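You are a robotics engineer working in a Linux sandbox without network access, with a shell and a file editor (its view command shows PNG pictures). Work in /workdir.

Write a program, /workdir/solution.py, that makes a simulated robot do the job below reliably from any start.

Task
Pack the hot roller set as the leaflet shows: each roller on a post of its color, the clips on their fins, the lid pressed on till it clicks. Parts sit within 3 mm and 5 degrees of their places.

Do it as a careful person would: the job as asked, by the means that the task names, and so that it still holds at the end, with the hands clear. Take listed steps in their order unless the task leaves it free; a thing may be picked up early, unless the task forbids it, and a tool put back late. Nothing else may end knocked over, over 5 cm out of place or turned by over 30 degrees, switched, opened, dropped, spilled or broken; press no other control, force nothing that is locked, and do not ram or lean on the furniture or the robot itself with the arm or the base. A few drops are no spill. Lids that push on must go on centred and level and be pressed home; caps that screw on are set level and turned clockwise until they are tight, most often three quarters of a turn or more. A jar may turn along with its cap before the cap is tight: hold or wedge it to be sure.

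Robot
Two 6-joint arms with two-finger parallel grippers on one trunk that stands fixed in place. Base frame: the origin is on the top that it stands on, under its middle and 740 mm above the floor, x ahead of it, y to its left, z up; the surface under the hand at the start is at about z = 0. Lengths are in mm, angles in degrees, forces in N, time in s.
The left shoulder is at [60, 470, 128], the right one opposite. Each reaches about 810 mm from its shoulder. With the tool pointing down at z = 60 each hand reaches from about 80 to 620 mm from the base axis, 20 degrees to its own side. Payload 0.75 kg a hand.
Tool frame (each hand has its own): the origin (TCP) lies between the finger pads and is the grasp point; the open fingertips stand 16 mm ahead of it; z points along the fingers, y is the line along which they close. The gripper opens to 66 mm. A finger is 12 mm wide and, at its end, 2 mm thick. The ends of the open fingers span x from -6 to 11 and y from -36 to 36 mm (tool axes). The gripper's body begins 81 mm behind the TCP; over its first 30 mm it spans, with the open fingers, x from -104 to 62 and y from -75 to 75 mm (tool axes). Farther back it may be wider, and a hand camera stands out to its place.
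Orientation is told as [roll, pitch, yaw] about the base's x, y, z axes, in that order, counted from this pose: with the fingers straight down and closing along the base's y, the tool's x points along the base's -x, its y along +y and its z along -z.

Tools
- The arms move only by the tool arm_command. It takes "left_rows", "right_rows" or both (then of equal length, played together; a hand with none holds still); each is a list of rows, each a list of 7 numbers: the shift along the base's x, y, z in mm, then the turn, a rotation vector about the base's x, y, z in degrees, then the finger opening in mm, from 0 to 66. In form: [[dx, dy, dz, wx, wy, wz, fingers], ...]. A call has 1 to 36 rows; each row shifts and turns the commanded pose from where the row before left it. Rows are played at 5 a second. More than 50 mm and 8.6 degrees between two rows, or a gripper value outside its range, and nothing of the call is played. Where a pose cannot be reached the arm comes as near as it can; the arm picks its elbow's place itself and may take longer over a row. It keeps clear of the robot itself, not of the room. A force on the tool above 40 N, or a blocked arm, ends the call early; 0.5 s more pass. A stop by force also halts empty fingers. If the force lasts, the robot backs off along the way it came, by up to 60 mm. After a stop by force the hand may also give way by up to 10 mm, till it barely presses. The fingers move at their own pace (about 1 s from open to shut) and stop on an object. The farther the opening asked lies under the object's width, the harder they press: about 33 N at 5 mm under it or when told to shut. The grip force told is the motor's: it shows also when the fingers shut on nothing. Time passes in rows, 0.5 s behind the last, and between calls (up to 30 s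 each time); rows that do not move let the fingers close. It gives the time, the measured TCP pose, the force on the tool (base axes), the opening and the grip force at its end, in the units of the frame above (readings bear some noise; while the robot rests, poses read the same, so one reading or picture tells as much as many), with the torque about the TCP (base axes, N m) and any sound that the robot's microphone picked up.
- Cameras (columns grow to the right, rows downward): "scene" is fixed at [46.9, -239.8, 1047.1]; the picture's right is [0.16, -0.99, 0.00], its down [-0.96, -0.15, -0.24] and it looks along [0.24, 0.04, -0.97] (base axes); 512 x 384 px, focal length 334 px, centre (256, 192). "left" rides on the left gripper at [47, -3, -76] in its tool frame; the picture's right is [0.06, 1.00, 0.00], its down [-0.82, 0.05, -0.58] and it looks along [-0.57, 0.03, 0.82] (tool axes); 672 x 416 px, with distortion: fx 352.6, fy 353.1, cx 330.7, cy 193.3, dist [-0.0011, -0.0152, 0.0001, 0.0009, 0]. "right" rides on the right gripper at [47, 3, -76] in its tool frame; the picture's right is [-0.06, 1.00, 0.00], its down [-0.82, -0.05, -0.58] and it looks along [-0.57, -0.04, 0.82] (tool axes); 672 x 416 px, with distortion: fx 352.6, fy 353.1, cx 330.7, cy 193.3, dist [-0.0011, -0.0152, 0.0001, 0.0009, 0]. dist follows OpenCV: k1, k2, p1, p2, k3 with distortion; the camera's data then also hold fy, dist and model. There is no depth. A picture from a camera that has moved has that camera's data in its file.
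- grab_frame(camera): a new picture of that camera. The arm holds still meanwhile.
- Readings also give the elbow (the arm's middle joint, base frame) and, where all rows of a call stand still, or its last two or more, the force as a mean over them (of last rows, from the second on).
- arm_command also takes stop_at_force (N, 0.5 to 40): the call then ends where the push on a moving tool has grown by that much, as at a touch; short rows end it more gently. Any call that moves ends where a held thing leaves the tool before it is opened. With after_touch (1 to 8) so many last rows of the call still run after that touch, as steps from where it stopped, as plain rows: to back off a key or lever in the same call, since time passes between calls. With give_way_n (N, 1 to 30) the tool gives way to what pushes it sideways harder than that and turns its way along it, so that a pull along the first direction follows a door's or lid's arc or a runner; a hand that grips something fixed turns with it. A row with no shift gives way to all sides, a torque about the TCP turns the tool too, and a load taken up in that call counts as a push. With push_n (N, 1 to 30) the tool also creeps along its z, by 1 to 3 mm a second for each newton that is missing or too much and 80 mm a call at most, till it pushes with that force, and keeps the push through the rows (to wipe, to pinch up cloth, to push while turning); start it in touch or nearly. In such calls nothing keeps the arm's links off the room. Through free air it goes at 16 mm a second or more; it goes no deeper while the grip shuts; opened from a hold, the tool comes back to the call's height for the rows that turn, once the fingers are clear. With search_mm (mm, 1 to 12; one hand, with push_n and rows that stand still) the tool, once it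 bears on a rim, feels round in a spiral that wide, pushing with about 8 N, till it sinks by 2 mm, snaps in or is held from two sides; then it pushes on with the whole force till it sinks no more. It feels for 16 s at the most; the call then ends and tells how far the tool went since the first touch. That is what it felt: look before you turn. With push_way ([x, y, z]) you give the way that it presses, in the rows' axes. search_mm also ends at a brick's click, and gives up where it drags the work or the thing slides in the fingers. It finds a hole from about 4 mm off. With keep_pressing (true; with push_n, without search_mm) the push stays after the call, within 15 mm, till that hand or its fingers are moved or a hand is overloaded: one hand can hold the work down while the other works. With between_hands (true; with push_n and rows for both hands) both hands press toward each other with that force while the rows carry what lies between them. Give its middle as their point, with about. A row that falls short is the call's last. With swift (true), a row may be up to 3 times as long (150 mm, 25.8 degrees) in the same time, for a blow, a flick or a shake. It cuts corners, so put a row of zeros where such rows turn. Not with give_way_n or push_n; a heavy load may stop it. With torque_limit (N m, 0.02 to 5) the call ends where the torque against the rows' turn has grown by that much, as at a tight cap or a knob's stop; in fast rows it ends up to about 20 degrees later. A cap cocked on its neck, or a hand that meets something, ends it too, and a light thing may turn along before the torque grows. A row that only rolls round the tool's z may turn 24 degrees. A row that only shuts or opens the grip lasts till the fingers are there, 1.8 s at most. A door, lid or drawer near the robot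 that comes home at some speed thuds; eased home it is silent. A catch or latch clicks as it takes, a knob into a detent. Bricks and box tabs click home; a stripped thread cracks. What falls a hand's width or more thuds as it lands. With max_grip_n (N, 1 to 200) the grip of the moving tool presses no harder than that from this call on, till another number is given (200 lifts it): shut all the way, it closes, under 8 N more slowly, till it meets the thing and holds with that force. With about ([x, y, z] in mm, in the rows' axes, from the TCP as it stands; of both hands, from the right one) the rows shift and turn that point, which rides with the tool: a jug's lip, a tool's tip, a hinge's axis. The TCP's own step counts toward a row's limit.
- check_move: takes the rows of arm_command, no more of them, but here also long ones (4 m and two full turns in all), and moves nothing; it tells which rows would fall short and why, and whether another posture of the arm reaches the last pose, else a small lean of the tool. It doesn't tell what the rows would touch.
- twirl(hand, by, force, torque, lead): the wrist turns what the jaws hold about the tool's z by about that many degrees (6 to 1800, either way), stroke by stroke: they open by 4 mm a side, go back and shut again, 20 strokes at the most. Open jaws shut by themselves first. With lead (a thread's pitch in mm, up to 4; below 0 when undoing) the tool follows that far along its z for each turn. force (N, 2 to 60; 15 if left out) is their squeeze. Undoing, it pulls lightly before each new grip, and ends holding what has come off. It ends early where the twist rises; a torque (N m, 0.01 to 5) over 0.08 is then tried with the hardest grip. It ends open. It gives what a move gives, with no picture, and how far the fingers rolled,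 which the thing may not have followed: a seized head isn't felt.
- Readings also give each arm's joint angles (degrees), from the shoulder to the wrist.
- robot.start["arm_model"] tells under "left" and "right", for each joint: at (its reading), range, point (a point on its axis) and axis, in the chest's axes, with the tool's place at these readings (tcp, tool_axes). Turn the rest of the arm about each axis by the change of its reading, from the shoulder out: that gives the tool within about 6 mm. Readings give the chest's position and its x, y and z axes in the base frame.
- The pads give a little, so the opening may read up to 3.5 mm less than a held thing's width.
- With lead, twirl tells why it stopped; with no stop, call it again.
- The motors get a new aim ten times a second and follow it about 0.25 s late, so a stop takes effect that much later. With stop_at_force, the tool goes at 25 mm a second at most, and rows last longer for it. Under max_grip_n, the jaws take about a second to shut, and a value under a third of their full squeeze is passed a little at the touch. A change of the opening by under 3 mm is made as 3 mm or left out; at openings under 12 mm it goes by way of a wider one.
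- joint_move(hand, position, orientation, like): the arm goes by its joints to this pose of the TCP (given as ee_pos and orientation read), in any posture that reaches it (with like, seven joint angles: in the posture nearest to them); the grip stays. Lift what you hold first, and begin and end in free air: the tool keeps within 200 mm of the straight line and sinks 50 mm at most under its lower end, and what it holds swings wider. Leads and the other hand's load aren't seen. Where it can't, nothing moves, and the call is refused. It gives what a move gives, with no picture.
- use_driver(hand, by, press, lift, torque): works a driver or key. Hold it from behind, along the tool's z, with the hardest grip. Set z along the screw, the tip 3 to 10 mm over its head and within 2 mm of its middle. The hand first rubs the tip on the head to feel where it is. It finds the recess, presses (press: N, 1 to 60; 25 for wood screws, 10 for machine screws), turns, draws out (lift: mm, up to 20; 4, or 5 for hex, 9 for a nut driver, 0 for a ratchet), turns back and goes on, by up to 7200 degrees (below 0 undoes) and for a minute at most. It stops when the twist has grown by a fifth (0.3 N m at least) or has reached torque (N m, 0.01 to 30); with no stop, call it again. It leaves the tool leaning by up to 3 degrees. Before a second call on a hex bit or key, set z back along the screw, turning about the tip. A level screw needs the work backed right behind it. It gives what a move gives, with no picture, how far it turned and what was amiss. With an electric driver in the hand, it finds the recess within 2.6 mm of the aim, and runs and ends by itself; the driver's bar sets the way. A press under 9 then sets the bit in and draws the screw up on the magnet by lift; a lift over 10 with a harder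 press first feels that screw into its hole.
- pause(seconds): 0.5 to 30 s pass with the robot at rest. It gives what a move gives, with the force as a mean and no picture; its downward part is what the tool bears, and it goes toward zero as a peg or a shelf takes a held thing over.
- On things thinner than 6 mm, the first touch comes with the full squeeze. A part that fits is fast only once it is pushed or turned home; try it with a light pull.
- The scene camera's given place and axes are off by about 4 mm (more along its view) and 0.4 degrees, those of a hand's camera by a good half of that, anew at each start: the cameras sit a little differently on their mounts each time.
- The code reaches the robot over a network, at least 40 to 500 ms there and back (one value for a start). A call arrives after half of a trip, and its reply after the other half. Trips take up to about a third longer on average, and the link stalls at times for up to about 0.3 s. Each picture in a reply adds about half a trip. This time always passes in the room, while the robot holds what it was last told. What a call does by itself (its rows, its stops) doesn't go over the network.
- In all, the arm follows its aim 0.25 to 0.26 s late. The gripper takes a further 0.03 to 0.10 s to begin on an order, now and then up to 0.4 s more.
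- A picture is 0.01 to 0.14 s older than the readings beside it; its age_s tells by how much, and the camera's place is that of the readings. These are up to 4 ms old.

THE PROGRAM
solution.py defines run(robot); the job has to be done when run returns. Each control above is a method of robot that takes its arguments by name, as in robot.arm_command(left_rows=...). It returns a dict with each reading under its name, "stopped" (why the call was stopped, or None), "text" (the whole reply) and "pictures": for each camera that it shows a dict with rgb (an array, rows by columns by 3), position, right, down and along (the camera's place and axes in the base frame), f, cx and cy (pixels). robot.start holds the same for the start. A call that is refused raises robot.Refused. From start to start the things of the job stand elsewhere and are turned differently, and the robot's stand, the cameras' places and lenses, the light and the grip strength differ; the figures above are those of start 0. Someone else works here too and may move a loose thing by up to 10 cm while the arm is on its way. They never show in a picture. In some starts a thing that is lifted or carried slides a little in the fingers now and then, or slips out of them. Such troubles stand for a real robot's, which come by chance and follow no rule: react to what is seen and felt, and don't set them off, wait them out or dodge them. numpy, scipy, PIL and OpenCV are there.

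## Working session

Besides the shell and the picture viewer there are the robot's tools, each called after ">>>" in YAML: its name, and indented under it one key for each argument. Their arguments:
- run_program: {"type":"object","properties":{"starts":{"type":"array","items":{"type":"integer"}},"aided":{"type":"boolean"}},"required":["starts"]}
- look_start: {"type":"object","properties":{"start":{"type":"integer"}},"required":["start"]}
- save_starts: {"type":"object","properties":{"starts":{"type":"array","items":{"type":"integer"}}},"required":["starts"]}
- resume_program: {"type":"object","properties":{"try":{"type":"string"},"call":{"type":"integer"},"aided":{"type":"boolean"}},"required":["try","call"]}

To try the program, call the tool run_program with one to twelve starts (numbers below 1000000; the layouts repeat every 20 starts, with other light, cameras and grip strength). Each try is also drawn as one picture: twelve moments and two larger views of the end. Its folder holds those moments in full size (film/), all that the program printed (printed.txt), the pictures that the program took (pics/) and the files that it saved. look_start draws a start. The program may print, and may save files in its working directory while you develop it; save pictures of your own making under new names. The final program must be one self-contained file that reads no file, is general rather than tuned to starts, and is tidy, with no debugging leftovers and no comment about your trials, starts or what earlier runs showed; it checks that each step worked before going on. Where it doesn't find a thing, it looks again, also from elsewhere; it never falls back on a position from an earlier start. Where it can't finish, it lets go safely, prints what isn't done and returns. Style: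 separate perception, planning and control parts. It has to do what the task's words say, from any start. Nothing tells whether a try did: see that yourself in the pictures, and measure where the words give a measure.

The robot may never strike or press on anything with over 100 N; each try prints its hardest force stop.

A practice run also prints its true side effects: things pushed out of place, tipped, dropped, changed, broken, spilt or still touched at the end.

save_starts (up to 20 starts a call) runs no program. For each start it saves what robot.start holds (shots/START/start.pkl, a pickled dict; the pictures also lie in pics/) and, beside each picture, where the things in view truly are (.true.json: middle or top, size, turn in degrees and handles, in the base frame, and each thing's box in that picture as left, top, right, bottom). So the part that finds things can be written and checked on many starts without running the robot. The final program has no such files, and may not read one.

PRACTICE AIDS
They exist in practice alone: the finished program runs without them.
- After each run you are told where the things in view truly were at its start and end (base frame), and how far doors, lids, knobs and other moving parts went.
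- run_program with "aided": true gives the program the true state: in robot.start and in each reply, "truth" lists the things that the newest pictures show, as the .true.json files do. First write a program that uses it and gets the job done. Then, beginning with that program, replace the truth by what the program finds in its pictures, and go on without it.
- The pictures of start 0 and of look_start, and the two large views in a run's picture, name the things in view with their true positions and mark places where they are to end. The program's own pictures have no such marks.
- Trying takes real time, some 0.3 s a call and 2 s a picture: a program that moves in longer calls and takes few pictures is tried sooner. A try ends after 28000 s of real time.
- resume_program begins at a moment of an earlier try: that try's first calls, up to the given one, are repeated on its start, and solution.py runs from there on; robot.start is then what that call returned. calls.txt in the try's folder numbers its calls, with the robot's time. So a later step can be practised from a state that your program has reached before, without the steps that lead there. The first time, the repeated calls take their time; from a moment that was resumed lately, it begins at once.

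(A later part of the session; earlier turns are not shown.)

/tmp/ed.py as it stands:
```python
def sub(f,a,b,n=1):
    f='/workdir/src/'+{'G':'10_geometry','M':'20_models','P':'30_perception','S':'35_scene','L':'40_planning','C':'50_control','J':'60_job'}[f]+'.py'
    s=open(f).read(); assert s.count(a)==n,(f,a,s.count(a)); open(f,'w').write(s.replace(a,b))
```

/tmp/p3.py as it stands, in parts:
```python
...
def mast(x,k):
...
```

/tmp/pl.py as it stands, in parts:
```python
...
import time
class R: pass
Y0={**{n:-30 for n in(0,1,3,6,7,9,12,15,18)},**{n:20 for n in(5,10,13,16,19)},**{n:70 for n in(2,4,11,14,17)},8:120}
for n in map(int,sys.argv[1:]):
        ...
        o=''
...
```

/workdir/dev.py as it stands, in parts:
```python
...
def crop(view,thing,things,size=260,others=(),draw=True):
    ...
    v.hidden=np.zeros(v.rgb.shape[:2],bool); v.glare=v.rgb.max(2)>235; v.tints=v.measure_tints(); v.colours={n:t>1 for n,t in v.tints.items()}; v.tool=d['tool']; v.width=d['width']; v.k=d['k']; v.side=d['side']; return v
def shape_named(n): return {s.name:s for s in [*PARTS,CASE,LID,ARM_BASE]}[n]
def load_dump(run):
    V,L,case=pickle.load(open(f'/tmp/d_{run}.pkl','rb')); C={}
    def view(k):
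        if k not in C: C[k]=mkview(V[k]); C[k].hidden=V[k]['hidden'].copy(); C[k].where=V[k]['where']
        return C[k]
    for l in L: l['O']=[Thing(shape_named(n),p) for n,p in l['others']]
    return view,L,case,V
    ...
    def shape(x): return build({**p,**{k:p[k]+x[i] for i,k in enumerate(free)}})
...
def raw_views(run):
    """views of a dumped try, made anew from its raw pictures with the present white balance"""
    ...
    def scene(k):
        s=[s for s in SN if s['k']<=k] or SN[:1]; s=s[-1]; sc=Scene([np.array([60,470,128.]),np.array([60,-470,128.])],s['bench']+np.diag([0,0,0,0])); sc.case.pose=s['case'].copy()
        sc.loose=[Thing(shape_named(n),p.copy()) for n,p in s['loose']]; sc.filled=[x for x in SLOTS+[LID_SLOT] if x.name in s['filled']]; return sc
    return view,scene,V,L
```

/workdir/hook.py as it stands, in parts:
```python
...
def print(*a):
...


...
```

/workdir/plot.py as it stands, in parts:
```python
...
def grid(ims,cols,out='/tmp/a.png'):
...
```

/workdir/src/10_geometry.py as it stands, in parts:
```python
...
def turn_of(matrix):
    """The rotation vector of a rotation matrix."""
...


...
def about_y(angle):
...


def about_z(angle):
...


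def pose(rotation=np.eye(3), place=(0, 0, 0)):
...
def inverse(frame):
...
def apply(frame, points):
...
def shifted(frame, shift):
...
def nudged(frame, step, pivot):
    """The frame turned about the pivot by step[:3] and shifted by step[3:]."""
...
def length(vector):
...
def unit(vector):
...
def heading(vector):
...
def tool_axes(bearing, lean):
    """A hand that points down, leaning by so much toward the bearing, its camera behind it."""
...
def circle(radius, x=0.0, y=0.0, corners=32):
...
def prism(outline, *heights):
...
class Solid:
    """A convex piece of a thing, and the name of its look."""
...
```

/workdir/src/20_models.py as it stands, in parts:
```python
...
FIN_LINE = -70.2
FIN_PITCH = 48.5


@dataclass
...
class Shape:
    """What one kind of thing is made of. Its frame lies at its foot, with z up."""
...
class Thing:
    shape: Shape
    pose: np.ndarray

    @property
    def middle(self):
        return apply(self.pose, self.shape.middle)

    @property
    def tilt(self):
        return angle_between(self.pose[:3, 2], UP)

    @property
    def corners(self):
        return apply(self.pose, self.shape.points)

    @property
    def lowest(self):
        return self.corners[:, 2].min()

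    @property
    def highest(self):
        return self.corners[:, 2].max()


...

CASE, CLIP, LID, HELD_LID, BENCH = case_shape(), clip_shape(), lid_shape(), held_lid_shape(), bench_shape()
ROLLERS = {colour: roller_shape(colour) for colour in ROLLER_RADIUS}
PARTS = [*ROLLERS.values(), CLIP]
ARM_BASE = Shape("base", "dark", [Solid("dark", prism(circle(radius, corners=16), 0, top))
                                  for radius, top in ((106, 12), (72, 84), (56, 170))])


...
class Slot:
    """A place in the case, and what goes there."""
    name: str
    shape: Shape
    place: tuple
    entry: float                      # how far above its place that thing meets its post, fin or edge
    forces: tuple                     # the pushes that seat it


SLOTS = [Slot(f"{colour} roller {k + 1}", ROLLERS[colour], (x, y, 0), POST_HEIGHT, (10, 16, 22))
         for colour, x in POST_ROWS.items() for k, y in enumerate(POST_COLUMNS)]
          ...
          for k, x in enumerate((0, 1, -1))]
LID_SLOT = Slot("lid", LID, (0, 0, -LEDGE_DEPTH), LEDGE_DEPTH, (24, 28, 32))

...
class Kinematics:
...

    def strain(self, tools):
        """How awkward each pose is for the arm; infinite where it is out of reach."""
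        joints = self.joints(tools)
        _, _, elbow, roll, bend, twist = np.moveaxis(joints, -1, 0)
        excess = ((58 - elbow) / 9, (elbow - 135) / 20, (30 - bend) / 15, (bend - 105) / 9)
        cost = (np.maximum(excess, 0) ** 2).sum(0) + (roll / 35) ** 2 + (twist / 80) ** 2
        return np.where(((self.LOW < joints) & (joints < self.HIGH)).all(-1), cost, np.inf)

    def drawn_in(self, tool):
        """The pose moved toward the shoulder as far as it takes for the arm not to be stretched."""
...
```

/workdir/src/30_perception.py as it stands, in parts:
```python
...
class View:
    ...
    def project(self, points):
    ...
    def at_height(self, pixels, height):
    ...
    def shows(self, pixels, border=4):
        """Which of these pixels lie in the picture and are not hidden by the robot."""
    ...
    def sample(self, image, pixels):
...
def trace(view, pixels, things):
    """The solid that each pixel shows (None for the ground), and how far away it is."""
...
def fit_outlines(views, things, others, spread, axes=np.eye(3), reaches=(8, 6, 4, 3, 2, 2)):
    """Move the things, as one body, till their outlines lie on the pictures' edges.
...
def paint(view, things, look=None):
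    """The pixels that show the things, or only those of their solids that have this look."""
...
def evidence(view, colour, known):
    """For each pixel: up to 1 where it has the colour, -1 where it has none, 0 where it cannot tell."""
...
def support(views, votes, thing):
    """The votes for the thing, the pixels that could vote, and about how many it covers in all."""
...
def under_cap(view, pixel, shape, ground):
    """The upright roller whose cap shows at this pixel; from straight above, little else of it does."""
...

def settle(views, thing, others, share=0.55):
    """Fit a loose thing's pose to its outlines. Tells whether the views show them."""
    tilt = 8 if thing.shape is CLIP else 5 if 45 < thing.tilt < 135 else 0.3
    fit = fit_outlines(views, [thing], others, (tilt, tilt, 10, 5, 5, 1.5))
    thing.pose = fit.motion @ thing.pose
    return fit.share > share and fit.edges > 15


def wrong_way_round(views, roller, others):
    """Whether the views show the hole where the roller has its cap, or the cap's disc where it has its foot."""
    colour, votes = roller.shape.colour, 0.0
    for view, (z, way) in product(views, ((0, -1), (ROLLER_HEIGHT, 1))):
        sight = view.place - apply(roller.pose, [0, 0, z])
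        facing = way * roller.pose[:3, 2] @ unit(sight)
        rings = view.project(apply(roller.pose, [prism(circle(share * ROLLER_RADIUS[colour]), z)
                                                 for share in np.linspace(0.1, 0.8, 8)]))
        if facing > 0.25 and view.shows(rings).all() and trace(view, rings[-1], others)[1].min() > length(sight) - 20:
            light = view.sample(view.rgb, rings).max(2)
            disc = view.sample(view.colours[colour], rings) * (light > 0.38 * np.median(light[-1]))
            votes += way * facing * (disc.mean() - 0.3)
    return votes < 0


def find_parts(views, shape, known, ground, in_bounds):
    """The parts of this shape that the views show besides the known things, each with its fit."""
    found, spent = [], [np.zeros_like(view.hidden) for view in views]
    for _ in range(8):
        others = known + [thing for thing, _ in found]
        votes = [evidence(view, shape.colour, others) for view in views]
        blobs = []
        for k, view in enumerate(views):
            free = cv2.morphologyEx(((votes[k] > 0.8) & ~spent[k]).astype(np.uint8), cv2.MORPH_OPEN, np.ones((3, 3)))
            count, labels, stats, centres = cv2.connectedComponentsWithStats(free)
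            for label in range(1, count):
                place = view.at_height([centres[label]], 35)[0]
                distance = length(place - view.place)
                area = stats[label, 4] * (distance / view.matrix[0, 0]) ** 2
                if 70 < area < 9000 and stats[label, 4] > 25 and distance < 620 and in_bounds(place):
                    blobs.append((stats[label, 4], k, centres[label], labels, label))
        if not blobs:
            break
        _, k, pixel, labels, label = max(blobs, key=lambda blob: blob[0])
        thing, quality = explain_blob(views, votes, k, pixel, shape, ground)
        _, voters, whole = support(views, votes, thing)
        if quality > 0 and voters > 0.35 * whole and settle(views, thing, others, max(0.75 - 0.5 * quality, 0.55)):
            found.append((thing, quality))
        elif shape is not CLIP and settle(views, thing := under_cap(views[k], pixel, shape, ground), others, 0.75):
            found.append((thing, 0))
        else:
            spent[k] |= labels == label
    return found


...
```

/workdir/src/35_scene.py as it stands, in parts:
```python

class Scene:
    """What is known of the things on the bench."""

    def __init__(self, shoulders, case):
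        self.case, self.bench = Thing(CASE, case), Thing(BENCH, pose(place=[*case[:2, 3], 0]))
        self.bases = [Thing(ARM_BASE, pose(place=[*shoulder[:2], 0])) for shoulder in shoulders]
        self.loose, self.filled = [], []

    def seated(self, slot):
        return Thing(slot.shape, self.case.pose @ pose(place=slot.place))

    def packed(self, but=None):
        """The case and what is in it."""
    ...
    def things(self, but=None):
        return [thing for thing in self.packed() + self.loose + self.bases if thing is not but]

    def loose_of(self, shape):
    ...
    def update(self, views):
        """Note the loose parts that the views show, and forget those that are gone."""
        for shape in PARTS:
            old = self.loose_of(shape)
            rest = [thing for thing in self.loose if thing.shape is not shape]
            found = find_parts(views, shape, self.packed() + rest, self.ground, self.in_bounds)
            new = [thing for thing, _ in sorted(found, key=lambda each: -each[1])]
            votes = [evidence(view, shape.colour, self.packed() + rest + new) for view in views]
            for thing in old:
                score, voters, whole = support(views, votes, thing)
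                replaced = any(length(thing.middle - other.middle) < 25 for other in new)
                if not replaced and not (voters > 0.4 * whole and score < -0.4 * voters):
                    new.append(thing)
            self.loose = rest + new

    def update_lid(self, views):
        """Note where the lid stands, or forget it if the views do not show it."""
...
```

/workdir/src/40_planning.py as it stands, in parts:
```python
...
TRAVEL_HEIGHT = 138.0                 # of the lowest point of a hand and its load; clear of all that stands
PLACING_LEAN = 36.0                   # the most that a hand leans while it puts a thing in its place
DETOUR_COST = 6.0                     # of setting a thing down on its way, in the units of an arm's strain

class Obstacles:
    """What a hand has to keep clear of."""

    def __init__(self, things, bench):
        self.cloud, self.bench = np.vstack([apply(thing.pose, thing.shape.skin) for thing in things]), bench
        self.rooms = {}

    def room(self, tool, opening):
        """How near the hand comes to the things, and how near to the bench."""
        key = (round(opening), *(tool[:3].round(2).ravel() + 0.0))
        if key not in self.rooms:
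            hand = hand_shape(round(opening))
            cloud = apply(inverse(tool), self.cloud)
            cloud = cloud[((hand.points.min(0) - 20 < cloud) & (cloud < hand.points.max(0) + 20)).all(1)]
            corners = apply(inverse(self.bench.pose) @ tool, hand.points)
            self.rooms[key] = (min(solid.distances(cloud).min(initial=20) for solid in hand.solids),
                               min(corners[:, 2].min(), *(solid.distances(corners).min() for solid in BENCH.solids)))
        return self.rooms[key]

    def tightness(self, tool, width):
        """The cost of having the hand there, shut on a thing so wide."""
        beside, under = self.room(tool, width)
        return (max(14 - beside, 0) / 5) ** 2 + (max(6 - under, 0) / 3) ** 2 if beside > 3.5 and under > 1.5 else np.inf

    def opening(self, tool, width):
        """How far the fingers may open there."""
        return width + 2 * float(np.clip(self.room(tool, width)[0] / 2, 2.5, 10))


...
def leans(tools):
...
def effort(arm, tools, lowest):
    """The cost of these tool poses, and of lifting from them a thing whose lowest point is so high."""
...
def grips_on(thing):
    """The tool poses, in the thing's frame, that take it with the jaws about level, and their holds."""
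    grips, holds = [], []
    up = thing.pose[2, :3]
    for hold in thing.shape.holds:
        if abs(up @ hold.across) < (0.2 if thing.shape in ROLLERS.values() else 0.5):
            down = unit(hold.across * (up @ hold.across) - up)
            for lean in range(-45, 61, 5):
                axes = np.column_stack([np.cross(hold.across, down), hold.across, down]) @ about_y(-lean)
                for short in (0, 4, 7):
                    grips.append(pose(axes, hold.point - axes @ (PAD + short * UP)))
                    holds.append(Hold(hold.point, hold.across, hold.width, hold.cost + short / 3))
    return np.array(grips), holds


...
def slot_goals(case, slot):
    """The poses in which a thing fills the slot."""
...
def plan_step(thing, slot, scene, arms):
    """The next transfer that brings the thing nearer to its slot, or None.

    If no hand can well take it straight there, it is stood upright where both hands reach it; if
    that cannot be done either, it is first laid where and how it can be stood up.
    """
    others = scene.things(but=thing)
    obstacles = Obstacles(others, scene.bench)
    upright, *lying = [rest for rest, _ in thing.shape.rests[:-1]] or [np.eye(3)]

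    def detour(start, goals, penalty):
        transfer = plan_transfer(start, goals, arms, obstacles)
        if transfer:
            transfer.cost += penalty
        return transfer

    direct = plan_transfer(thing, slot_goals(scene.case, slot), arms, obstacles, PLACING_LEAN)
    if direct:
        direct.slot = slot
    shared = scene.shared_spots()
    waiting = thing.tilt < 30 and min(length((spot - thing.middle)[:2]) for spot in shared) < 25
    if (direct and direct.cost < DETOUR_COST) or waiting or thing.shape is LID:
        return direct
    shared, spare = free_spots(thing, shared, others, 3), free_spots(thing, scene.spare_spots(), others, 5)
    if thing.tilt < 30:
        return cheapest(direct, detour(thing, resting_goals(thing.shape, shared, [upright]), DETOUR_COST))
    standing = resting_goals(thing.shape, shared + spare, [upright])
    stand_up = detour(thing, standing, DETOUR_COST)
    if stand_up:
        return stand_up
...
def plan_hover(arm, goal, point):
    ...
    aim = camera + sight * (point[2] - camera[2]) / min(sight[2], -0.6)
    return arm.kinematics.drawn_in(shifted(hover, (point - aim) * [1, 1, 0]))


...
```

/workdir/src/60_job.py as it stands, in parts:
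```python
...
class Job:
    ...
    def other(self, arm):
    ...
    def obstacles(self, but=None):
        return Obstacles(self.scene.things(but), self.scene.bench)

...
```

```bash
cd /workdir && cp -r src old/src_017 && cat > /tmp/e1.py <<'EOF'
exec(open('/tmp/ed.py').read())
# ---- B: the robot's body
sub('M','''ARM_BASE = Shape("base", "dark", [Solid("dark", prism(circle(radius, corners=16), 0, top))
                                  for radius, top in ((106, 12), (72, 84), (56, 170))])
''','')
sub('M','''CASE, CLIP, LID, HELD_LID, BENCH =''','''def trunk_shape(shoulders):
    """The room that the robot keeps its hands out of, around the arms' bases and the mast."""
    bases = [Solid("dark", prism(circle(112, x, y, 24), 0, 165)) for x, y, _ in shoulders]
    return Shape("trunk", "dark", bases + [Solid("dark", *(prism(circle(47, x, y, 16), z) for x, y, z in MAST))])


CASE, CLIP, LID, HELD_LID, BENCH =''')
sub('M','''FIN_PITCH = 48.5
''','''FIN_PITCH = 48.5
MAST = np.array([[44.0, 0.0, 0.0], [-179.0, 0.0, 600.0]])       # the ends of the robot's mast
''')
sub('M','''    pose: np.ndarray

    @property
    def middle''','''    pose: np.ndarray
    leaning: bool = False             # on something else, so in none of its rests

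    @property
    def middle''')
sub('M','''    def strain(self, tools):
        """How awkward each pose is for the arm; infinite where it is out of reach."""
        joints = self.joints(tools)
        _, _, elbow, roll, bend, twist = np.moveaxis(joints, -1, 0)
        excess = ((58 - elbow) / 9, (elbow - 135) / 20, (30 - bend) / 15, (bend - 105) / 9)
        cost = (np.maximum(excess, 0) ** 2).sum(0) + (roll / 35) ** 2 + (twist / 80) ** 2
        return np.where(((self.LOW < joints) & (joints < self.HIGH)).all(-1), cost, np.inf)
''','''    def mast_gap(self, joints):
        """How near the forearm's middle line comes to that of the mast."""
        waist, shoulder, elbow = np.moveaxis(np.radians(joints[..., :3]), -1, 0)
        upper, fore = (np.stack([np.sin(pitch) * np.cos(waist), np.sin(pitch) * np.sin(waist), np.cos(pitch)], -1)
                       for pitch in (shoulder, shoulder + elbow))
        points = [self.shoulder + self.upper_arm * upper + share * self.forearm * fore for share in (0.4, 0.7, 1)]
        return np.linalg.norm(np.cross(points - MAST[0], unit(MAST[1] - MAST[0])), axis=-1).min(0)

    def strain(self, tools):
        """How awkward each pose is for the arm; infinite where it is out of reach."""
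        joints = self.joints(tools)
        _, _, elbow, roll, bend, twist = np.moveaxis(joints, -1, 0)
        gap = self.mast_gap(joints)
        excess = ((58 - elbow) / 9, (elbow - 135) / 20, (30 - bend) / 15, (bend - 105) / 9, (100 - gap) / 15)
        cost = (np.maximum(excess, 0) ** 2).sum(0) + (roll / 35) ** 2 + (twist / 80) ** 2
        return np.where(((self.LOW < joints) & (joints < self.HIGH)).all(-1) & (gap > 75), cost, np.inf)
''')
sub('S','''        self.bases = [Thing(ARM_BASE, pose(place=[*shoulder[:2], 0])) for shoulder in shoulders]
        self.loose, self.filled = [], []
''','''        self.trunk = Thing(trunk_shape(shoulders), pose())
        self.loose, self.filled = [], []
        self.hints = {shape: [] for shape in [*PARTS, LID]}         # where a thing's colour showed, but no such thing
        self.mishaps = []                                           # the tool poses at which a step went wrong
''')
sub('S','self.packed() + self.loose + self.bases if','self.packed() + self.loose if')
sub('L','''    """What a hand has to keep clear of."""

    def __init__(self, things, bench):
        self.cloud, self.bench = np.vstack([apply(thing.pose, thing.shape.skin) for thing in things]), bench
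        self.rooms = {}
''','''    """What a hand has to keep clear of."""

    def __init__(self, scene, but=None):
        self.cloud = np.vstack([apply(thing.pose, thing.shape.skin) for thing in [scene.trunk, *scene.things(but)]])
        self.bench, self.mishaps, self.rooms = scene.bench, scene.mishaps, {}
''')
sub('L','''        beside, under = self.room(tool, width)
        return (max(14 - beside, 0) / 5) ** 2 + (max(6 - under, 0) / 3) ** 2 if beside > 3.5 and under > 1.5 else np.inf
''','''        beside, under = self.room(tool, width)
        if beside < 3.5 or under < 1.5:
            return np.inf
        apart = [length(np.r_[(tool - other)[:3, 3], turn_of(tool @ inverse(other))]) for other in self.mishaps]
        return (max(14 - beside, 0) / 5) ** 2 + (max(6 - under, 0) / 3) ** 2 + 12 * np.exp(-np.square(apart) / 625).sum()
''')
sub('L','''    others = scene.things(but=thing)
    obstacles = Obstacles(others, scene.bench)
''','''    others, obstacles = scene.things(but=thing), Obstacles(scene, but=thing)
''')
sub('J','return Obstacles(self.scene.things(but), self.scene.bench)','return Obstacles(self.scene, but)')
# ---- 121, lid lean
sub('L','''    if (direct and direct.cost < DETOUR_COST) or waiting or thing.shape is LID:''','''    if thing.shape is LID or (direct and (direct.cost < DETOUR_COST or waiting)):''')
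sub('L','''PLACING_LEAN = 36.0                   # the most that a hand leans while it puts a thing in its place
''','')
sub('L','arms, obstacles, PLACING_LEAN)','arms, obstacles, slot.lean)')
sub('M','''    forces: tuple                     # the pushes that seat it
''','''    forces: tuple                     # the pushes that seat it
    lean: float = 36.0                # the most that a hand may lean while it does so
''')
sub('M','LEDGE_DEPTH, (24, 28, 32))','LEDGE_DEPTH, (24, 28, 32), 46.0)')
# ---- hover
sub('L','''    return arm.kinematics.drawn_in(shifted(hover, (point - aim) * [1, 1, 0]))
''','''    tools = (arm.kinematics.drawn_in(shifted(hover, (point - aim) * [share, share, 0])) for share in (1, 0.75, 0.5, 0.25))
    return next((tool for tool in tools if arm.kinematics.strain(tool) < np.inf), hover)
''')
sub('L','(0.2 if thing.shape in ROLLERS.values() else 0.5)','(0.2 if thing.shape in ROLLERS.values() else 0.75)')
EOF
python3 /tmp/e1.py && sed -i "s/for s in \[\*PARTS,CASE,LID,ARM_BASE\]}\[n\]/for s in [*PARTS,CASE,LID]}.get(n)/; s/for n,p in l\['others'\]\]/for n,p in l['others'] if n!='base']/" dev.py && sed -i 's/9,12,15,18)},/9,15,18)},12:-80,/' /tmp/pl.py && (python3 /tmp/pl.py 0 1 2 3 4 5 6 7 8 9 > /tmp/o1 2>&1 & python3 /tmp/pl.py 10 11 12 13 14 15 16 17 18 19 > /tmp/o2 2>&1; wait; cat /tmp/o1 /tmp/o2)
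```

```text
0 -30 r4/35/49 | r2/30/55 | r2/20/52 | r3/30/52 | r2/25/58 | r2/20/63 | r3/25/52 | r2/20/57 | r7/25/55 | r2/0/55 | r3/10/53 | r2/5/62 | l6/40/52 6
1 -30 r4/35/49 | r3/30/55 | r2/25/59 | r3/30/52 | r2/25/58 | r2/15/56 | r3/25/52 | r2/20/57 | r2/10/57 | r2/0/55 | r5/20/62 | l7/5/75 r6/15/74 | l6/40/51 5
2 70 r6/10/61 l1/5/57 | r6/5/55 l2/15/54 | r6/10/61 l3/20/49 | r6/5/55 l1/5/68 | r6/15/67 l2/5/56 | r3/35/54 | r6/5/55 l2/5/75 | r6/35/47 | r4/30/54 | r6/0/77 r6/5/59 r7/30/47 | r14/30/37 | NONE | l2/20/54 13
3 -30 r4/35/49 | r2/30/54 | r2/25/59 | r3/30/52 | r2/25/58 | r2/20/63 | r3/25/52 | r2/20/57 | r2/10/57 | r2/0/55 | r3/10/53 | r2/5/62 | l6/40/51 4
4 70 r6/0/57 l1/10/63 | r6/0/57 l2/15/55 | r6/35/43 | r6/0/57 l1/10/73 | r6/0/57 l2/10/61 | r3/35/54 | l5/35/103 | r5/35/47 | r3/30/54 | r6/0/77 r6/10/65 r6/0/76 l7/30/47 | r13/30/37 | r6/25/51 | l2/20/54 13
5 20 r6/0/72 l2/25/70 | r5/35/46 | r3/30/52 | r6/0/72 l2/25/79 | r3/35/57 | r2/25/55 | r5/35/49 | r3/30/57 | r2/20/55 | r3/15/53 | r5/20/47 | r3/5/54 | l4/30/53 8
6 -30 r4/35/49 | r2/30/55 | r2/25/59 | r3/30/52 | r3/20/50 | r2/20/63 | r3/25/52 | r2/20/57 | r2/10/57 | r2/0/55 | r3/10/53 | r4/15/56 | l6/40/51 5
7 -30 r4/35/49 | r2/30/55 | r2/25/59 | r3/30/52 | r2/25/58 | r4/20/63 | r3/25/52 | r2/20/57 | r2/10/57 | r2/0/55 | r3/10/53 | r2/0/65 | l6/40/52 4
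8 120 l4/35/97 | r7/20/58 l1/5/57 | l10/35/74 | l6/35/104 | r7/20/58 l2/0/64 | r10/25/56 l2/5/58 | r7/20/58 l1/0/81 | r7/20/58 l2/5/69 | r6/35/43 | l3/15/52 | l6/25/52 | NONE | l1/10/56 11
9 -30 r4/35/49 | r3/30/55 | r2/20/52 | r3/30/52 | r2/25/58 | r2/15/56 | r3/25/52 | r2/20/57 | r6/15/56 | r2/0/55 | r3/10/53 | r2/0/65 | l6/40/51 4
10 20 r6/0/65 l1/20/64 | r5/35/46 | r2/30/52 | l5/35/89 | r4/35/57 | r3/25/55 | r5/35/49 | r3/30/57 | r2/20/55 | r3/15/53 | r5/20/47 | r2/5/54 | l4/30/53 6
11 70 r6/0/57 l1/10/63 | r6/0/57 l2/15/54 | r6/35/43 | l5/35/97 | r6/0/57 l2/10/61 | r4/35/54 | l4/30/98 | r6/35/46 | r4/30/54 | r6/0/62 r7/15/56 r8/30/49 | r14/30/37 | l5/20/47 | l2/20/54 10
12 -80 r2/30/57 | r1/20/54 | r1/15/58 | r2/25/60 | r2/20/65 | r2/5/56 | r2/15/53 | r2/10/59 | r2/0/60 | r2/5/64 | r2/0/57 | r2/5/74 | l10/45/42 5
13 20 r6/0/57 l1/15/58 | r5/35/46 | r3/30/52 | r6/0/57 l1/10/62 | r3/35/57 | r2/25/55 | r5/35/49 | r4/30/57 | r2/20/55 | r3/15/52 | r5/20/47 | r2/5/54 | l4/30/53 8
14 70 r6/0/57 l1/10/63 | r6/10/61 l2/15/55 | r6/35/43 | r6/0/57 l1/10/73 | r6/0/57 l2/10/61 | r3/35/54 | l5/35/103 | r6/35/46 | r4/30/54 | r6/0/62 r6/0/76 r7/15/55 r7/30/47 | r13/30/37 | r5/20/47 | l2/20/54 13
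15 -30 r5/35/49 | r2/30/55 | r8/35/72 | r3/30/52 | r2/25/58 | r2/20/63 | r3/25/52 | r2/20/57 | r5/15/63 | r2/0/55 | r3/10/53 | r2/5/62 | l6/40/52 7
16 20 r6/0/57 l1/15/58 | r5/35/46 | r3/30/52 | r6/0/57 l1/10/62 | r3/35/57 | r2/25/55 | r5/35/49 | r3/30/57 | r2/20/55 | r3/15/53 | r5/20/47 | r2/5/54 | l3/30/53 8
17 70 l5/35/90 | r6/15/60 l2/15/55 | r6/35/43 | r6/15/60 l1/0/62 | r6/15/60 l2/5/57 | r4/35/54 | r6/15/60 l2/0/71 | r5/35/47 | r4/35/61 | r6/5/60 r6/5/61 l7/30/47 | r13/30/37 | r5/20/47 | l2/20/54 12
18 -30 r4/35/49 | r2/30/55 | r2/25/59 | r3/30/52 | r2/25/58 | r2/20/63 | r3/25/52 | r2/20/57 | r2/15/63 | r2/0/55 | r3/10/53 | r2/0/65 | l6/40/51 4
19 20 r6/0/72 l2/25/70 | r5/35/46 | r4/30/52 | r6/0/72 l2/25/79 | r4/30/49 | r2/25/56 | r5/35/50 | r3/30/57 | r2/20/56 | r3/15/53 | r5/20/47 | r3/5/54 | l4/30/53 8
```

```bash
cd /workdir && cat > /tmp/q2.py <<'EOF'
exec(open('/workdir/dev.py').read())
class R: pass
n=2
r=R(); r.start=pickle.load(open(f'/workdir/shots/{n}/start.pkl','rb')); job=Job(r)
for y0 in (70,120):
  sc=job.scene=Scene(job.shoulders,pose(place=[358,y0,51.4])); sc.filled=SLOTS[:9]
  for slot in SLOTS[9:]:
    ob=Obstacles(sc); out=[]
    for arm in job.arms:
        best={}
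        for goal in slot_goals(sc.case,slot):
            th=Thing(CLIP,goal); grips,holds=grips_on(th); tools=goal@grips; e=effort(arm,tools,th.lowest); e[leans(tools)>36]=np.inf
            for k in np.argsort(e)[:60]:
                if e[k]==np.inf: break
                c=e[k]+ob.tightness(tools[k],holds[k].width)+holds[k].cost; key=holds[k].width
                if c<best.get(key,(np.inf,))[0]: best[key]=(round(c,1),round(e[k],1),round(float(leans(tools[k]))),arm.kinematics.joints(tools[k]).round().tolist(),round(float(arm.kinematics.mast_gap(arm.kinematics.joints(tools[k])))))
        print(y0,slot.name,arm.side,best)
    sc.filled=sc.filled+[slot]
for arm in job.arms:
  for x in (163,228):
    for y in (-100,-50,0,50,100):
        tools=np.array([pose(tool_axes(heading(np.array([x,y,0])-arm.kinematics.shoulder),l),[x,y,35]) for l in (0,15,30)])
        print(arm.side,x,y,effort(arm,tools,9).round(1),arm.kinematics.mast_gap(arm.kinematics.joints(tools)).round())
EOF
python3 /tmp/q2.py | sed 's/np.float64//g'
```

```text
70 clip 1 left {22: ((6.3), (3.9), 30, [-67.0, 46.0, 59.0, 30.0, 66.0, -78.0], 280)}
70 clip 1 right {22: ((6.3), (3.8), 30, [67.0, 46.0, 59.0, -30.0, 65.0, 78.0], 280)}
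70 clip 2 left {22: ((11.9), (7.7), 30, [-62.0, 51.0, 51.0, 29.0, 66.0, -71.0], 314)}
70 clip 2 right {22: ((11.8), (7.6), 30, [62.0, 51.0, 51.0, -29.0, 66.0, 71.0], 315)}
70 clip 3 left {22: ((3.9), (2.7), 25, [-71.0, 43.0, 62.0, 26.0, 68.0, -79.0], 259)}
70 clip 3 right {22: ((3.9), (2.7), 25, [71.0, 43.0, 63.0, -26.0, 68.0, 79.0], 259)}
120 clip 1 left {22: ((2.6), (1.3), 15, [-59.0, 41.0, 65.0, 14.0, 67.0, -64.0], 336)}
120 clip 1 right {22: ((17.6), (14.7), 35, [71.0, 56.0, 44.0, -35.0, 71.0, -100.0], 249)}
120 clip 2 left {22: ((4.3), (2.8), 20, [-56.0, 44.0, 60.0, 18.0, 66.0, -62.0], 356)}
120 clip 2 right {}
120 clip 3 left {22: ((2.1), (0.9), 10, [-63.0, 37.0, 69.0, 10.0, 69.0, -66.0], 316), 38: ((7.7), (1.0), 0, [-59.0, 41.0, 63.0, 0.0, 76.0, 31.0], 338)}
120 clip 3 right {22: ((12.0), (7.8), 35, [76.0, 53.0, 51.0, -36.0, 70.0, 86.0], 212)}
left 163 -100 [inf 5.9 1. ] [180. 181. 167.]
left 163 -50 [7.4 0.3 1.1] [189. 182. 173.]
left 163 0 [0.1 0.2 1.3] [193. 188. 191.]
left 163 50 [0.  0.2 1.7] [200. 205. 219.]
left 163 100 [0.  0.2 2.2] [218. 233. 252.]
left 228 -100 [inf inf 1.1] [213. 225. 219.]
left 228 -50 [inf 0.7 1. ] [238. 237. 221.]
left 228 0 [1.1 0.2 1.2] [252. 241. 233.]
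left 228 50 [0.  0.2 1.6] [259. 254. 254.]
left 228 100 [0.  0.2 2. ] [273. 275. 281.]
right 163 -100 [0.  0.2 2.2] [218. 233. 252.]
right 163 -50 [0.  0.3 1.7] [200. 205. 219.]
right 163 0 [0.1 0.2 1.3] [193. 187. 191.]
right 163 50 [7.4 0.3 1.1] [189. 182. 173.]
right 163 100 [inf 5.8 1. ] [181. 181. 167.]
right 228 -100 [0.  0.2 2. ] [273. 275. 281.]
right 228 -50 [0.  0.2 1.6] [259. 254. 254.]
right 228 0 [1.1 0.2 1.2] [252. 241. 233.]
right 228 50 [inf 0.7 1. ] [238. 237. 221.]
right 228 100 [inf inf 1.1] [214. 225. 218.]
```

```bash
cd /workdir && sed -e 's/if not p: o+=.NONE.; break/if not p: o+="NONE"+str([(t.middle.round(),round(heading(t.pose[:3,0])),round(t.tilt)) for t in sc.loose_of(slot.shape)]); break/' -e 's/^            o+=f"/            o+=(str(p.thing.middle[:2].round())+(str(p.goal[:2,3].round()) if not p.slot else "") if slot.shape is CLIP else "")+f"/' /tmp/pl.py > /tmp/pl2.py && (python3 /tmp/pl2.py 2 4 > /tmp/o1 & python3 /tmp/pl2.py 8 14 >/tmp/o2; wait; cat /tmp/o1 /tmp/o2 | cut -d'|' -f10-)
```

```text
 [ 295. -105.][ 228. -100.]r6/0/77 [ 135. -123.][163.   0.]r6/5/59 [163.   0.]r7/30/47 | [ 228. -100.]r14/30/37 | NONE[] | l2/20/54 13
 [281. -89.][ 228. -100.]r6/0/77 [ 71. -95.][163.   0.]r6/10/65 [ 305. -232.][163. -75.]r6/0/76 [163. -75.]l7/30/47 | [163.   0.]r13/30/37 | [ 228. -100.]r6/25/51 | l2/20/54 12
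 [236. -36.]l3/15/52 | [111. -36.]l6/25/52 | NONE[] | l1/10/56 11
 [253. -95.][163. -25.]r6/0/62 [ 158. -139.][ 228. -100.]r6/0/76 [ 385. -100.][163.  50.]r7/15/55 [163.  50.]r7/30/47 | [ 228. -100.]r13/30/37 | [163. -25.]r5/20/47 | l2/20/54 13
```

```bash
cd /workdir && cat > /tmp/e2.py <<'EOF'
exec(open('/tmp/ed.py').read())
sub('P','''def settle(views, thing, others, share=0.55):
    """Fit a loose thing's pose to its outlines. Tells whether the views show them."""
    tilt = 8 if thing.shape is CLIP else 5 if 45 < thing.tilt < 135 else 0.3
    fit = fit_outlines(views, [thing], others, (tilt, tilt, 10, 5, 5, 1.5))
    thing.pose = fit.motion @ thing.pose
    return fit.share > share and fit.edges > 15
''','''def settle(views, thing, others, share=0.55):
    """Fit a loose thing's pose to its outlines. Tells whether the views show them."""
    tilt = 8 if thing.shape is CLIP else 5 if 45 < thing.tilt < 135 or thing.leaning else 0.3
    fit = fit_outlines(views, [thing], others, (tilt, tilt, 10, 5, 5, 1.5))
    thing.pose = fit.motion @ thing.pose
    return fit.share > share and fit.edges > 15


def agreement(views, thing, others):
    """How well the thing's outlines, as it is posed, lie on the pictures' edges."""
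    return fit_outlines(views, [thing], others, [0.3] * 6, reaches=(3, 2))


def triangulate(views, maps, k, pixel):
    """The point behind this pixel of the k-th view at which the maps of all views are highest."""
    places = np.vstack([views[k].at_height([pixel], height) for height in range(10, 230, 3)])
    return places[np.argmax(sum(view.sample(own, view.project(places)[None])[0] for view, own in zip(views, maps)))]


def tilts(shape):
    """Turns that sample all the ways in which a part can be tilted."""
    step, rolls = (30, range(0, 180, 30)) if shape is CLIP else (20, [0])
    return [about_z(yaw) @ about_y(tilt) @ about_z(roll) for tilt in range(step // 2, 180, step) for roll in rolls
            for yaw in np.linspace(0, 360, round(360 / step * np.sin(np.radians(tilt))), endpoint=False)]


def climb(thing, score):
    """The pose near the thing's with the highest score."""
    for size, axis in product((6, 6, 3, 3, 1.5), np.diag([2, 2, 2, 1, 1, 1])):
        thing = max((Thing(thing.shape, nudged(thing.pose, way * size * axis, thing.middle)) for way in (0, -1, 1)),
                    key=score)
    return thing


def best_outlined(views, guesses, others, spread):
    """Of the guesses, each fitted to the pictures' edges, the one that they bear out best, and its fit."""
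    fits = [(guess, fit_outlines(views, [guess], others, spread)) for guess in guesses]
    guess, fit = max(fits, key=lambda each: each[1].edges * each[1].share)
    return Thing(guess.shape, fit.motion @ guess.pose, leaning=True), fit


def explain_leaning(views, votes, k, pixel, shape, others):
    """The pose of a part that may lean on something, from views of several sides, and its fit."""
    place = triangulate(views, [cv2.GaussianBlur(np.maximum(own, 0), (0, 0), 12) for own in votes], k, pixel)
    votes = [own.copy() for own in votes]
    for view, own in zip(views, votes):
        rows, columns = np.nonzero((own < 0) & paint(view, [Thing(shape, pose(2 * np.eye(3), place - 2 * shape.middle))]))
        if len(rows):
            covered = trace(view, np.column_stack([columns, rows]), others)[1] < length(place - view.place) - 8
            own[rows[covered], columns[covered]] = 0

    def score(thing):
        return support(views, votes, thing)[0]

    guesses = sorted((Thing(shape, pose(axes, place - axes @ shape.middle)) for axes in tilts(shape)), key=score)
    return best_outlined(views, [climb(guess, score) for guess in guesses[-10:]], others, (10, 10, 10, 5, 5, 5))
''')
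sub('P','''    """The parts of this shape that the views show besides the known things, each with its fit."""
    found, spent = [], [np.zeros_like(view.hidden) for view in views]
''','''    """The parts of this shape that the views show besides the known things, the clearest first, and
    the places where their colour shows but no such part. Three views also show parts that lean."""
    found, unexplained, spent = [], [], [np.zeros_like(view.hidden) for view in views]
''')
sub('P','''        if quality > 0 and voters > 0.35 * whole and settle(views, thing, others, max(0.75 - 0.5 * quality, 0.55)):
            found.append((thing, quality))
        elif shape is not CLIP and settle(views, thing := under_cap(views[k], pixel, shape, ground), others, 0.75):
            found.append((thing, 0))
        else:
            spent[k] |= labels == label
    return found
''','''        shown = voters > 0.35 * whole
        sure = shown and quality > 0 and settle(views, thing, others, max(0.75 - 0.5 * quality, 0.55))
        if not sure and shape is not CLIP:
            thing, quality = under_cap(views[k], pixel, shape, ground), 0
            sure = settle(views, thing, others, 0.75)
        if len(views) > 2 and not (sure and agreement(views, thing, others).share > 0.85) and not unexplained[1:]:
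            leaning, fit = explain_leaning(views, votes, k, pixel, shape, others)
            if fit.share > 0.6 and fit.edges > max(60, 1.12 * sure * agreement(views, thing, others).edges):
                thing, sure = leaning, True
        if sure:
            found.append((thing, quality))
        else:
            spent[k] |= labels == label
            unexplained.append(views[k].at_height([pixel], 35)[0])
    return [thing for thing, _ in sorted(found, key=lambda each: -each[1])], unexplained
''')
sub('S','''        for shape in PARTS:
            old = self.loose_of(shape)
            rest = [thing for thing in self.loose if thing.shape is not shape]
            found = find_parts(views, shape, self.packed() + rest, self.ground, self.in_bounds)
            new = [thing for thing, _ in sorted(found, key=lambda each: -each[1])]
            votes = [evidence(view, shape.colour, self.packed() + rest + new) for view in views]
            for thing in old:
                score, voters, whole = support(views, votes, thing)
                replaced = any(length(thing.middle - other.middle) < 25 for other in new)
                if not replaced and not (voters > 0.4 * whole and score < -0.4 * voters):
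                    new.append(thing)
            self.loose = rest + new
''','''        for shape in PARTS:
            old = [thing for thing in self.loose_of(shape) if len(views) > 2 or not thing.leaning
                   or agreement(views, thing, self.things(but=thing)).share < 0.55]
            self.loose = [thing for thing in self.loose if thing not in old]
            new, unexplained = find_parts(views, shape, self.things(), self.ground, self.in_bounds)
            self.loose = [thing for thing in self.loose if not near(thing.middle, new, 18)] + new
            votes = [evidence(view, shape.colour, self.things()) for view in views]
            for thing in old:
                score, voters, whole = support(views, votes, thing)
                if not near(thing.middle, new, 25) and not (voters > 0.4 * whole and score < -0.4 * voters):
                    self.loose.append(thing)
            self.hints[shape] = unexplained + [place for place in self.hints[shape]
                                               if not any(view.shows(view.project(place), 50) for view in views)]
''')
sub('S','''

class Scene:''','''

def near(place, things, distance):
    return any(length(thing.middle - place) < distance for thing in things)


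class Scene:''')
EOF
python3 /tmp/e2.py; cat /tmp/r1.py; grep -n "find_parts" /tmp/r[23].py; sed -n 1,400p /tmp/t_014_start135.txt | awk '$1>=250 && $1<=275' | cut -c1-170 | head -50
```

```text
exec(open('/workdir/dev.py').read())
for run in sys.argv[1:]:
    view,scene,V,L=raw_views(run); n=int(run[-3:]); first=min(l['k'] for l in L if 'confirm' in l['where'])
    T=[t for t in truth_things(n) if t.shape is not LID]; out=[]; tot=0
    for k in [k for k in V if k<first and 'calibrate' not in V[k]['where'] and 'find_case' not in V[k]['where']]:
        sc=scene(0); sc.loose=[]; v=view(k); sc.update([v])
        for t in T:
            px=v.project(apply(t.pose,t.shape.skin)); vis=(v.shows(px)&(v.ahead(apply(t.pose,t.shape.skin))>20)).mean()
            d=min([length(t.middle-o.middle) for o in sc.loose_of(t.shape)],default=999); tot+=vis>.75
            if d>20 and vis>.75: out.append(f'| {k} miss {t.shape.name} {t.middle.round()} {d:.0f} vis {vis:.2f}')
        for o in sc.loose:
            if min(length(t.middle-o.middle) for t in T if t.shape is o.shape)>20 or o.tilt>25: out.append(f'| {k} extra {o.shape.name} {o.middle.round()} tilt {o.tilt:.0f}')
    print(run,tot,*out,flush=True)
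250 r _hand/release/go 3 tcp [319 -87 231] err [-0.6 -1. -2.] 0.3 F [0 -2 -2] w 42.2 
251 r ook_at/travel/go 5 tcp [262 -171 310] err [-0.8 -2.6 5.1] 0.3 F [1 2 -1] w 66.0 
252 fit update/update/update purple roller 7 0.7 rot [-1.2 0.3 -1.1] d [1.4 -1.8 -0.2] at [485.9 447. 14.1]
252 fit update/update/update pink roller 26 0.37 rot [-0. 0. 1.4] d [-0.2 -3.2 0.] at [303.8 -154.1 41.7]
252 fit update/update/update pink roller 26 0.37 rot [-0. 0. 1.6] d [0.2 -3. 0.] at [303.7 -154.1 41.7]
253 r ook_at/travel/go 5 tcp [173 -175 303] err [1.9 1.2 2.2] 0.8 F [1 3 2] w 66.0 
254 fit update/update/update purple roller 0 0.0 rot [0. 0. 0.] d [0. 0. 0.] at [480.8 443.2 14.3]
254 fit update/update/update pink roller 24 0.32 rot [-0. -0. 1.3] d [-0.3 -2. -0.1] at [303.9 -153.8 41.6]
254 fit update/update/update pink roller 26 0.35 rot [-0. -0. 1.9] d [0.9 -1.6 -0.] at [304. -154. 41.7]
255 r ook_at/travel/go 7 tcp [298 -285 301] err [-1.4 0.6 -0.2] 0.4 F [2 2 1] w 66.0 
256 fit update/update/update pink roller 21 0.46 rot [0. 0. -0.5] d [2.2 -2.7 -0.1] at [303.3 -150.4 41.6]
256 fit update/update/update clip 49 0.98 rot [0.7 0.3 -5.] d [0.4 0.1 -0.1] at [385.7 -326.4 28.2]
257 r ook_at/travel/go 5 tcp [284 -395 301] err [-0.7 2.3 0.1] 0.3 F [3 1 1] w 66.0 
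258 fit update/update/update pink roller 29 0.64 rot [3.4 0.1 0.] d [0.4 -0.4 -0.] at [302.7 -136.7 20.7]
258 fit update/update/update clip 45 0.98 rot [0.4 0.1 -4.5] d [0.1 -0.4 -0.1] at [385.9 -324.8 28.2]
259 r ook_at/travel/go 12 tcp [293 -235 155] err [0.7 -1.1 -2.4] 0.7 F [1 0 2] w 66.0 
260 fit update/update/update purple roller 0 0.0 rot [0. 0. 0.] d [0. 0. 0.] at [481.1 458.7 14.3]
260 fit update/update/update pink roller 36 0.52 rot [2.9 0.4 -5.8] d [-0.6 -0.2 -0.1] at [300.6 -136.2 20.6]
260 fit take/inspect/refine pink roller 42 0.61 rot [9.9 0.4 4.6] d [-0. 0.2 -0.] at [302.6 -136.5 20.6]
261 r nspect/travel/go 7 tcp [302 -141 108] err [-0.8 -0.3 1.5] 0.3 F [1 0 2] w 66.0 
262 fit update/update/update purple roller 0 0.0 rot [0. 0. 0.] d [0. 0. 0.] at [481.1 458.7 14.3]
262 fit update/update/update pink roller 66 0.23 rot [-0.2 -0.1 0.7] d [1.6 -1.5 3.7] at [303.5 -155.6 45.4]
262 fit update/update/update pink roller 42 0.16 rot [0.1 -0.1 2.4] d [0.5 -2.1 1.8] at [300.6 -151.6 43.5]
262 fit update/update/update pink roller 71 0.45 rot [10.3 3.5 3.5] d [0.1 1.2 -0.7] at [297.9 -137.5 20.]
```

```bash
cd /workdir && cat > /tmp/e3.py <<'EOF'
exec(open('/tmp/ed.py').read())
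sub('P','''    return best_outlined(views, [climb(guess, score) for guess in guesses[-10:]], others, (10, 10, 10, 5, 5, 5))
''','''    thing, fit = best_outlined(views, [climb(guess, score) for guess in guesses[-10:]], others, (10, 10, 10, 5, 5, 5))
    if shape is not CLIP:
        thing.pose[:3, :3] = about_z(heading(thing.pose[:3, 2])) @ about_y(thing.tilt)      # its y stays level
    return thing, fit
''')
EOF
python3 /tmp/e3.py; sed -i "s/for n,p in s\['loose'\]\]/for n,p in s['loose']]/" dev.py; cat > /tmp/q3.py <<'EOF'
exec(open('/workdir/dev.py').read())
import time
run=sys.argv[1]; view,scene,V,L=raw_views(run); ims=[]
for ks in sys.argv[2:]:
    ks=list(map(int,ks.split(','))); sc=scene(ks[0]); sc.loose=[t for t in sc.loose if t.shape is LID]; vs=[view(k) for k in ks]; t0=time.time(); sc.update(vs)
    print(ks,round(time.time()-t0,1),[(t.shape.name,t.middle.round(1).tolist(),round(t.tilt),round(heading(t.pose[:3,2])),t.leaning,round(agreement(vs,t,sc.things(but=t)).share,2)) for t in sc.loose if t.shape is not LID],{s.name:np.round(h).tolist() for s,h in sc.hints.items() if h})
    for t in sc.loose:
        if t.leaning: ims+=[crop(v,t,[t],others=sc.things(but=t)) for v in vs]
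if ims: grid(ims,3 if len(ims)<7 else 6)
EOF
python3 /tmp/q3.py 014_start135 256,258,260 252,260,262 254,258,262; cat plot.py
```

```text
[256, 258, 260] 4.7 [('pink roller', [297.8, -143.5, 40.8], 23, 127, True, 0.78), ('clip', [385.1, -325.8, 29.6], 2, -111, False, 1.0), ('clip', [249.7, -256.4, 28.5], 3, -113, False, 0.88)] {}
[252, 260, 262] 4.4 [('pink roller', [298.0, -147.8, 43.3], 24, 125, True, 0.83)] {}
[254, 258, 262] 4.7 [('pink roller', [297.9, -147.5, 42.4], 24, 126, True, 0.8), ('clip', [385.9, -324.8, 28.2], 0, -108, False, 0.96), ('clip', [249.5, -256.3, 28.3], 3, -98, False, 0.95)] {}
import numpy as np, cv2
def scatter(x,y,c=None,s=None,title='',size=(270,220),xl=None,yl=None):
    im=np.full((size[1],size[0],3),255,np.uint8); x=np.asarray(x,float);y=np.asarray(y,float)
    xl=xl or (x.min()-1e-3,x.max()+1e-3); yl=yl or (y.min()-1e-3,y.max()+1e-3)
    f=lambda a,b:(int(10+(a-xl[0])/(xl[1]-xl[0])*(size[0]-20)),int(size[1]-10-(b-yl[0])/(yl[1]-yl[0])*(size[1]-35)))
    cv2.line(im,f(0,yl[0]),f(0,yl[1]),(200,200,200));cv2.line(im,f(xl[0],0),f(xl[1],0),(200,200,200))
    for i in range(len(x)):
        k=0 if c is None else float(np.clip(c[i],-1,1)); col=(int(127-127*k),int(150*(1-abs(k))),int(127+127*k))
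        cv2.circle(im,f(x[i],y[i]),2 if s is None else int(s[i]),col,-1)
    cv2.putText(im,f'{title} x[{xl[0]:.1f},{xl[1]:.1f}] y[{yl[0]:.1f},{yl[1]:.1f}]',(2,12),0,.38,(0,0,0)); im[0]=im[:,0]=0
    return im
def grid(ims,cols,out='/tmp/a.png'):
    ims=list(ims)
    while len(ims)%cols: ims.append(ims[0]*0)
    cv2.imwrite(out,np.vstack([np.hstack(ims[i:i+cols]) for i in range(0,len(ims),cols)]))
```

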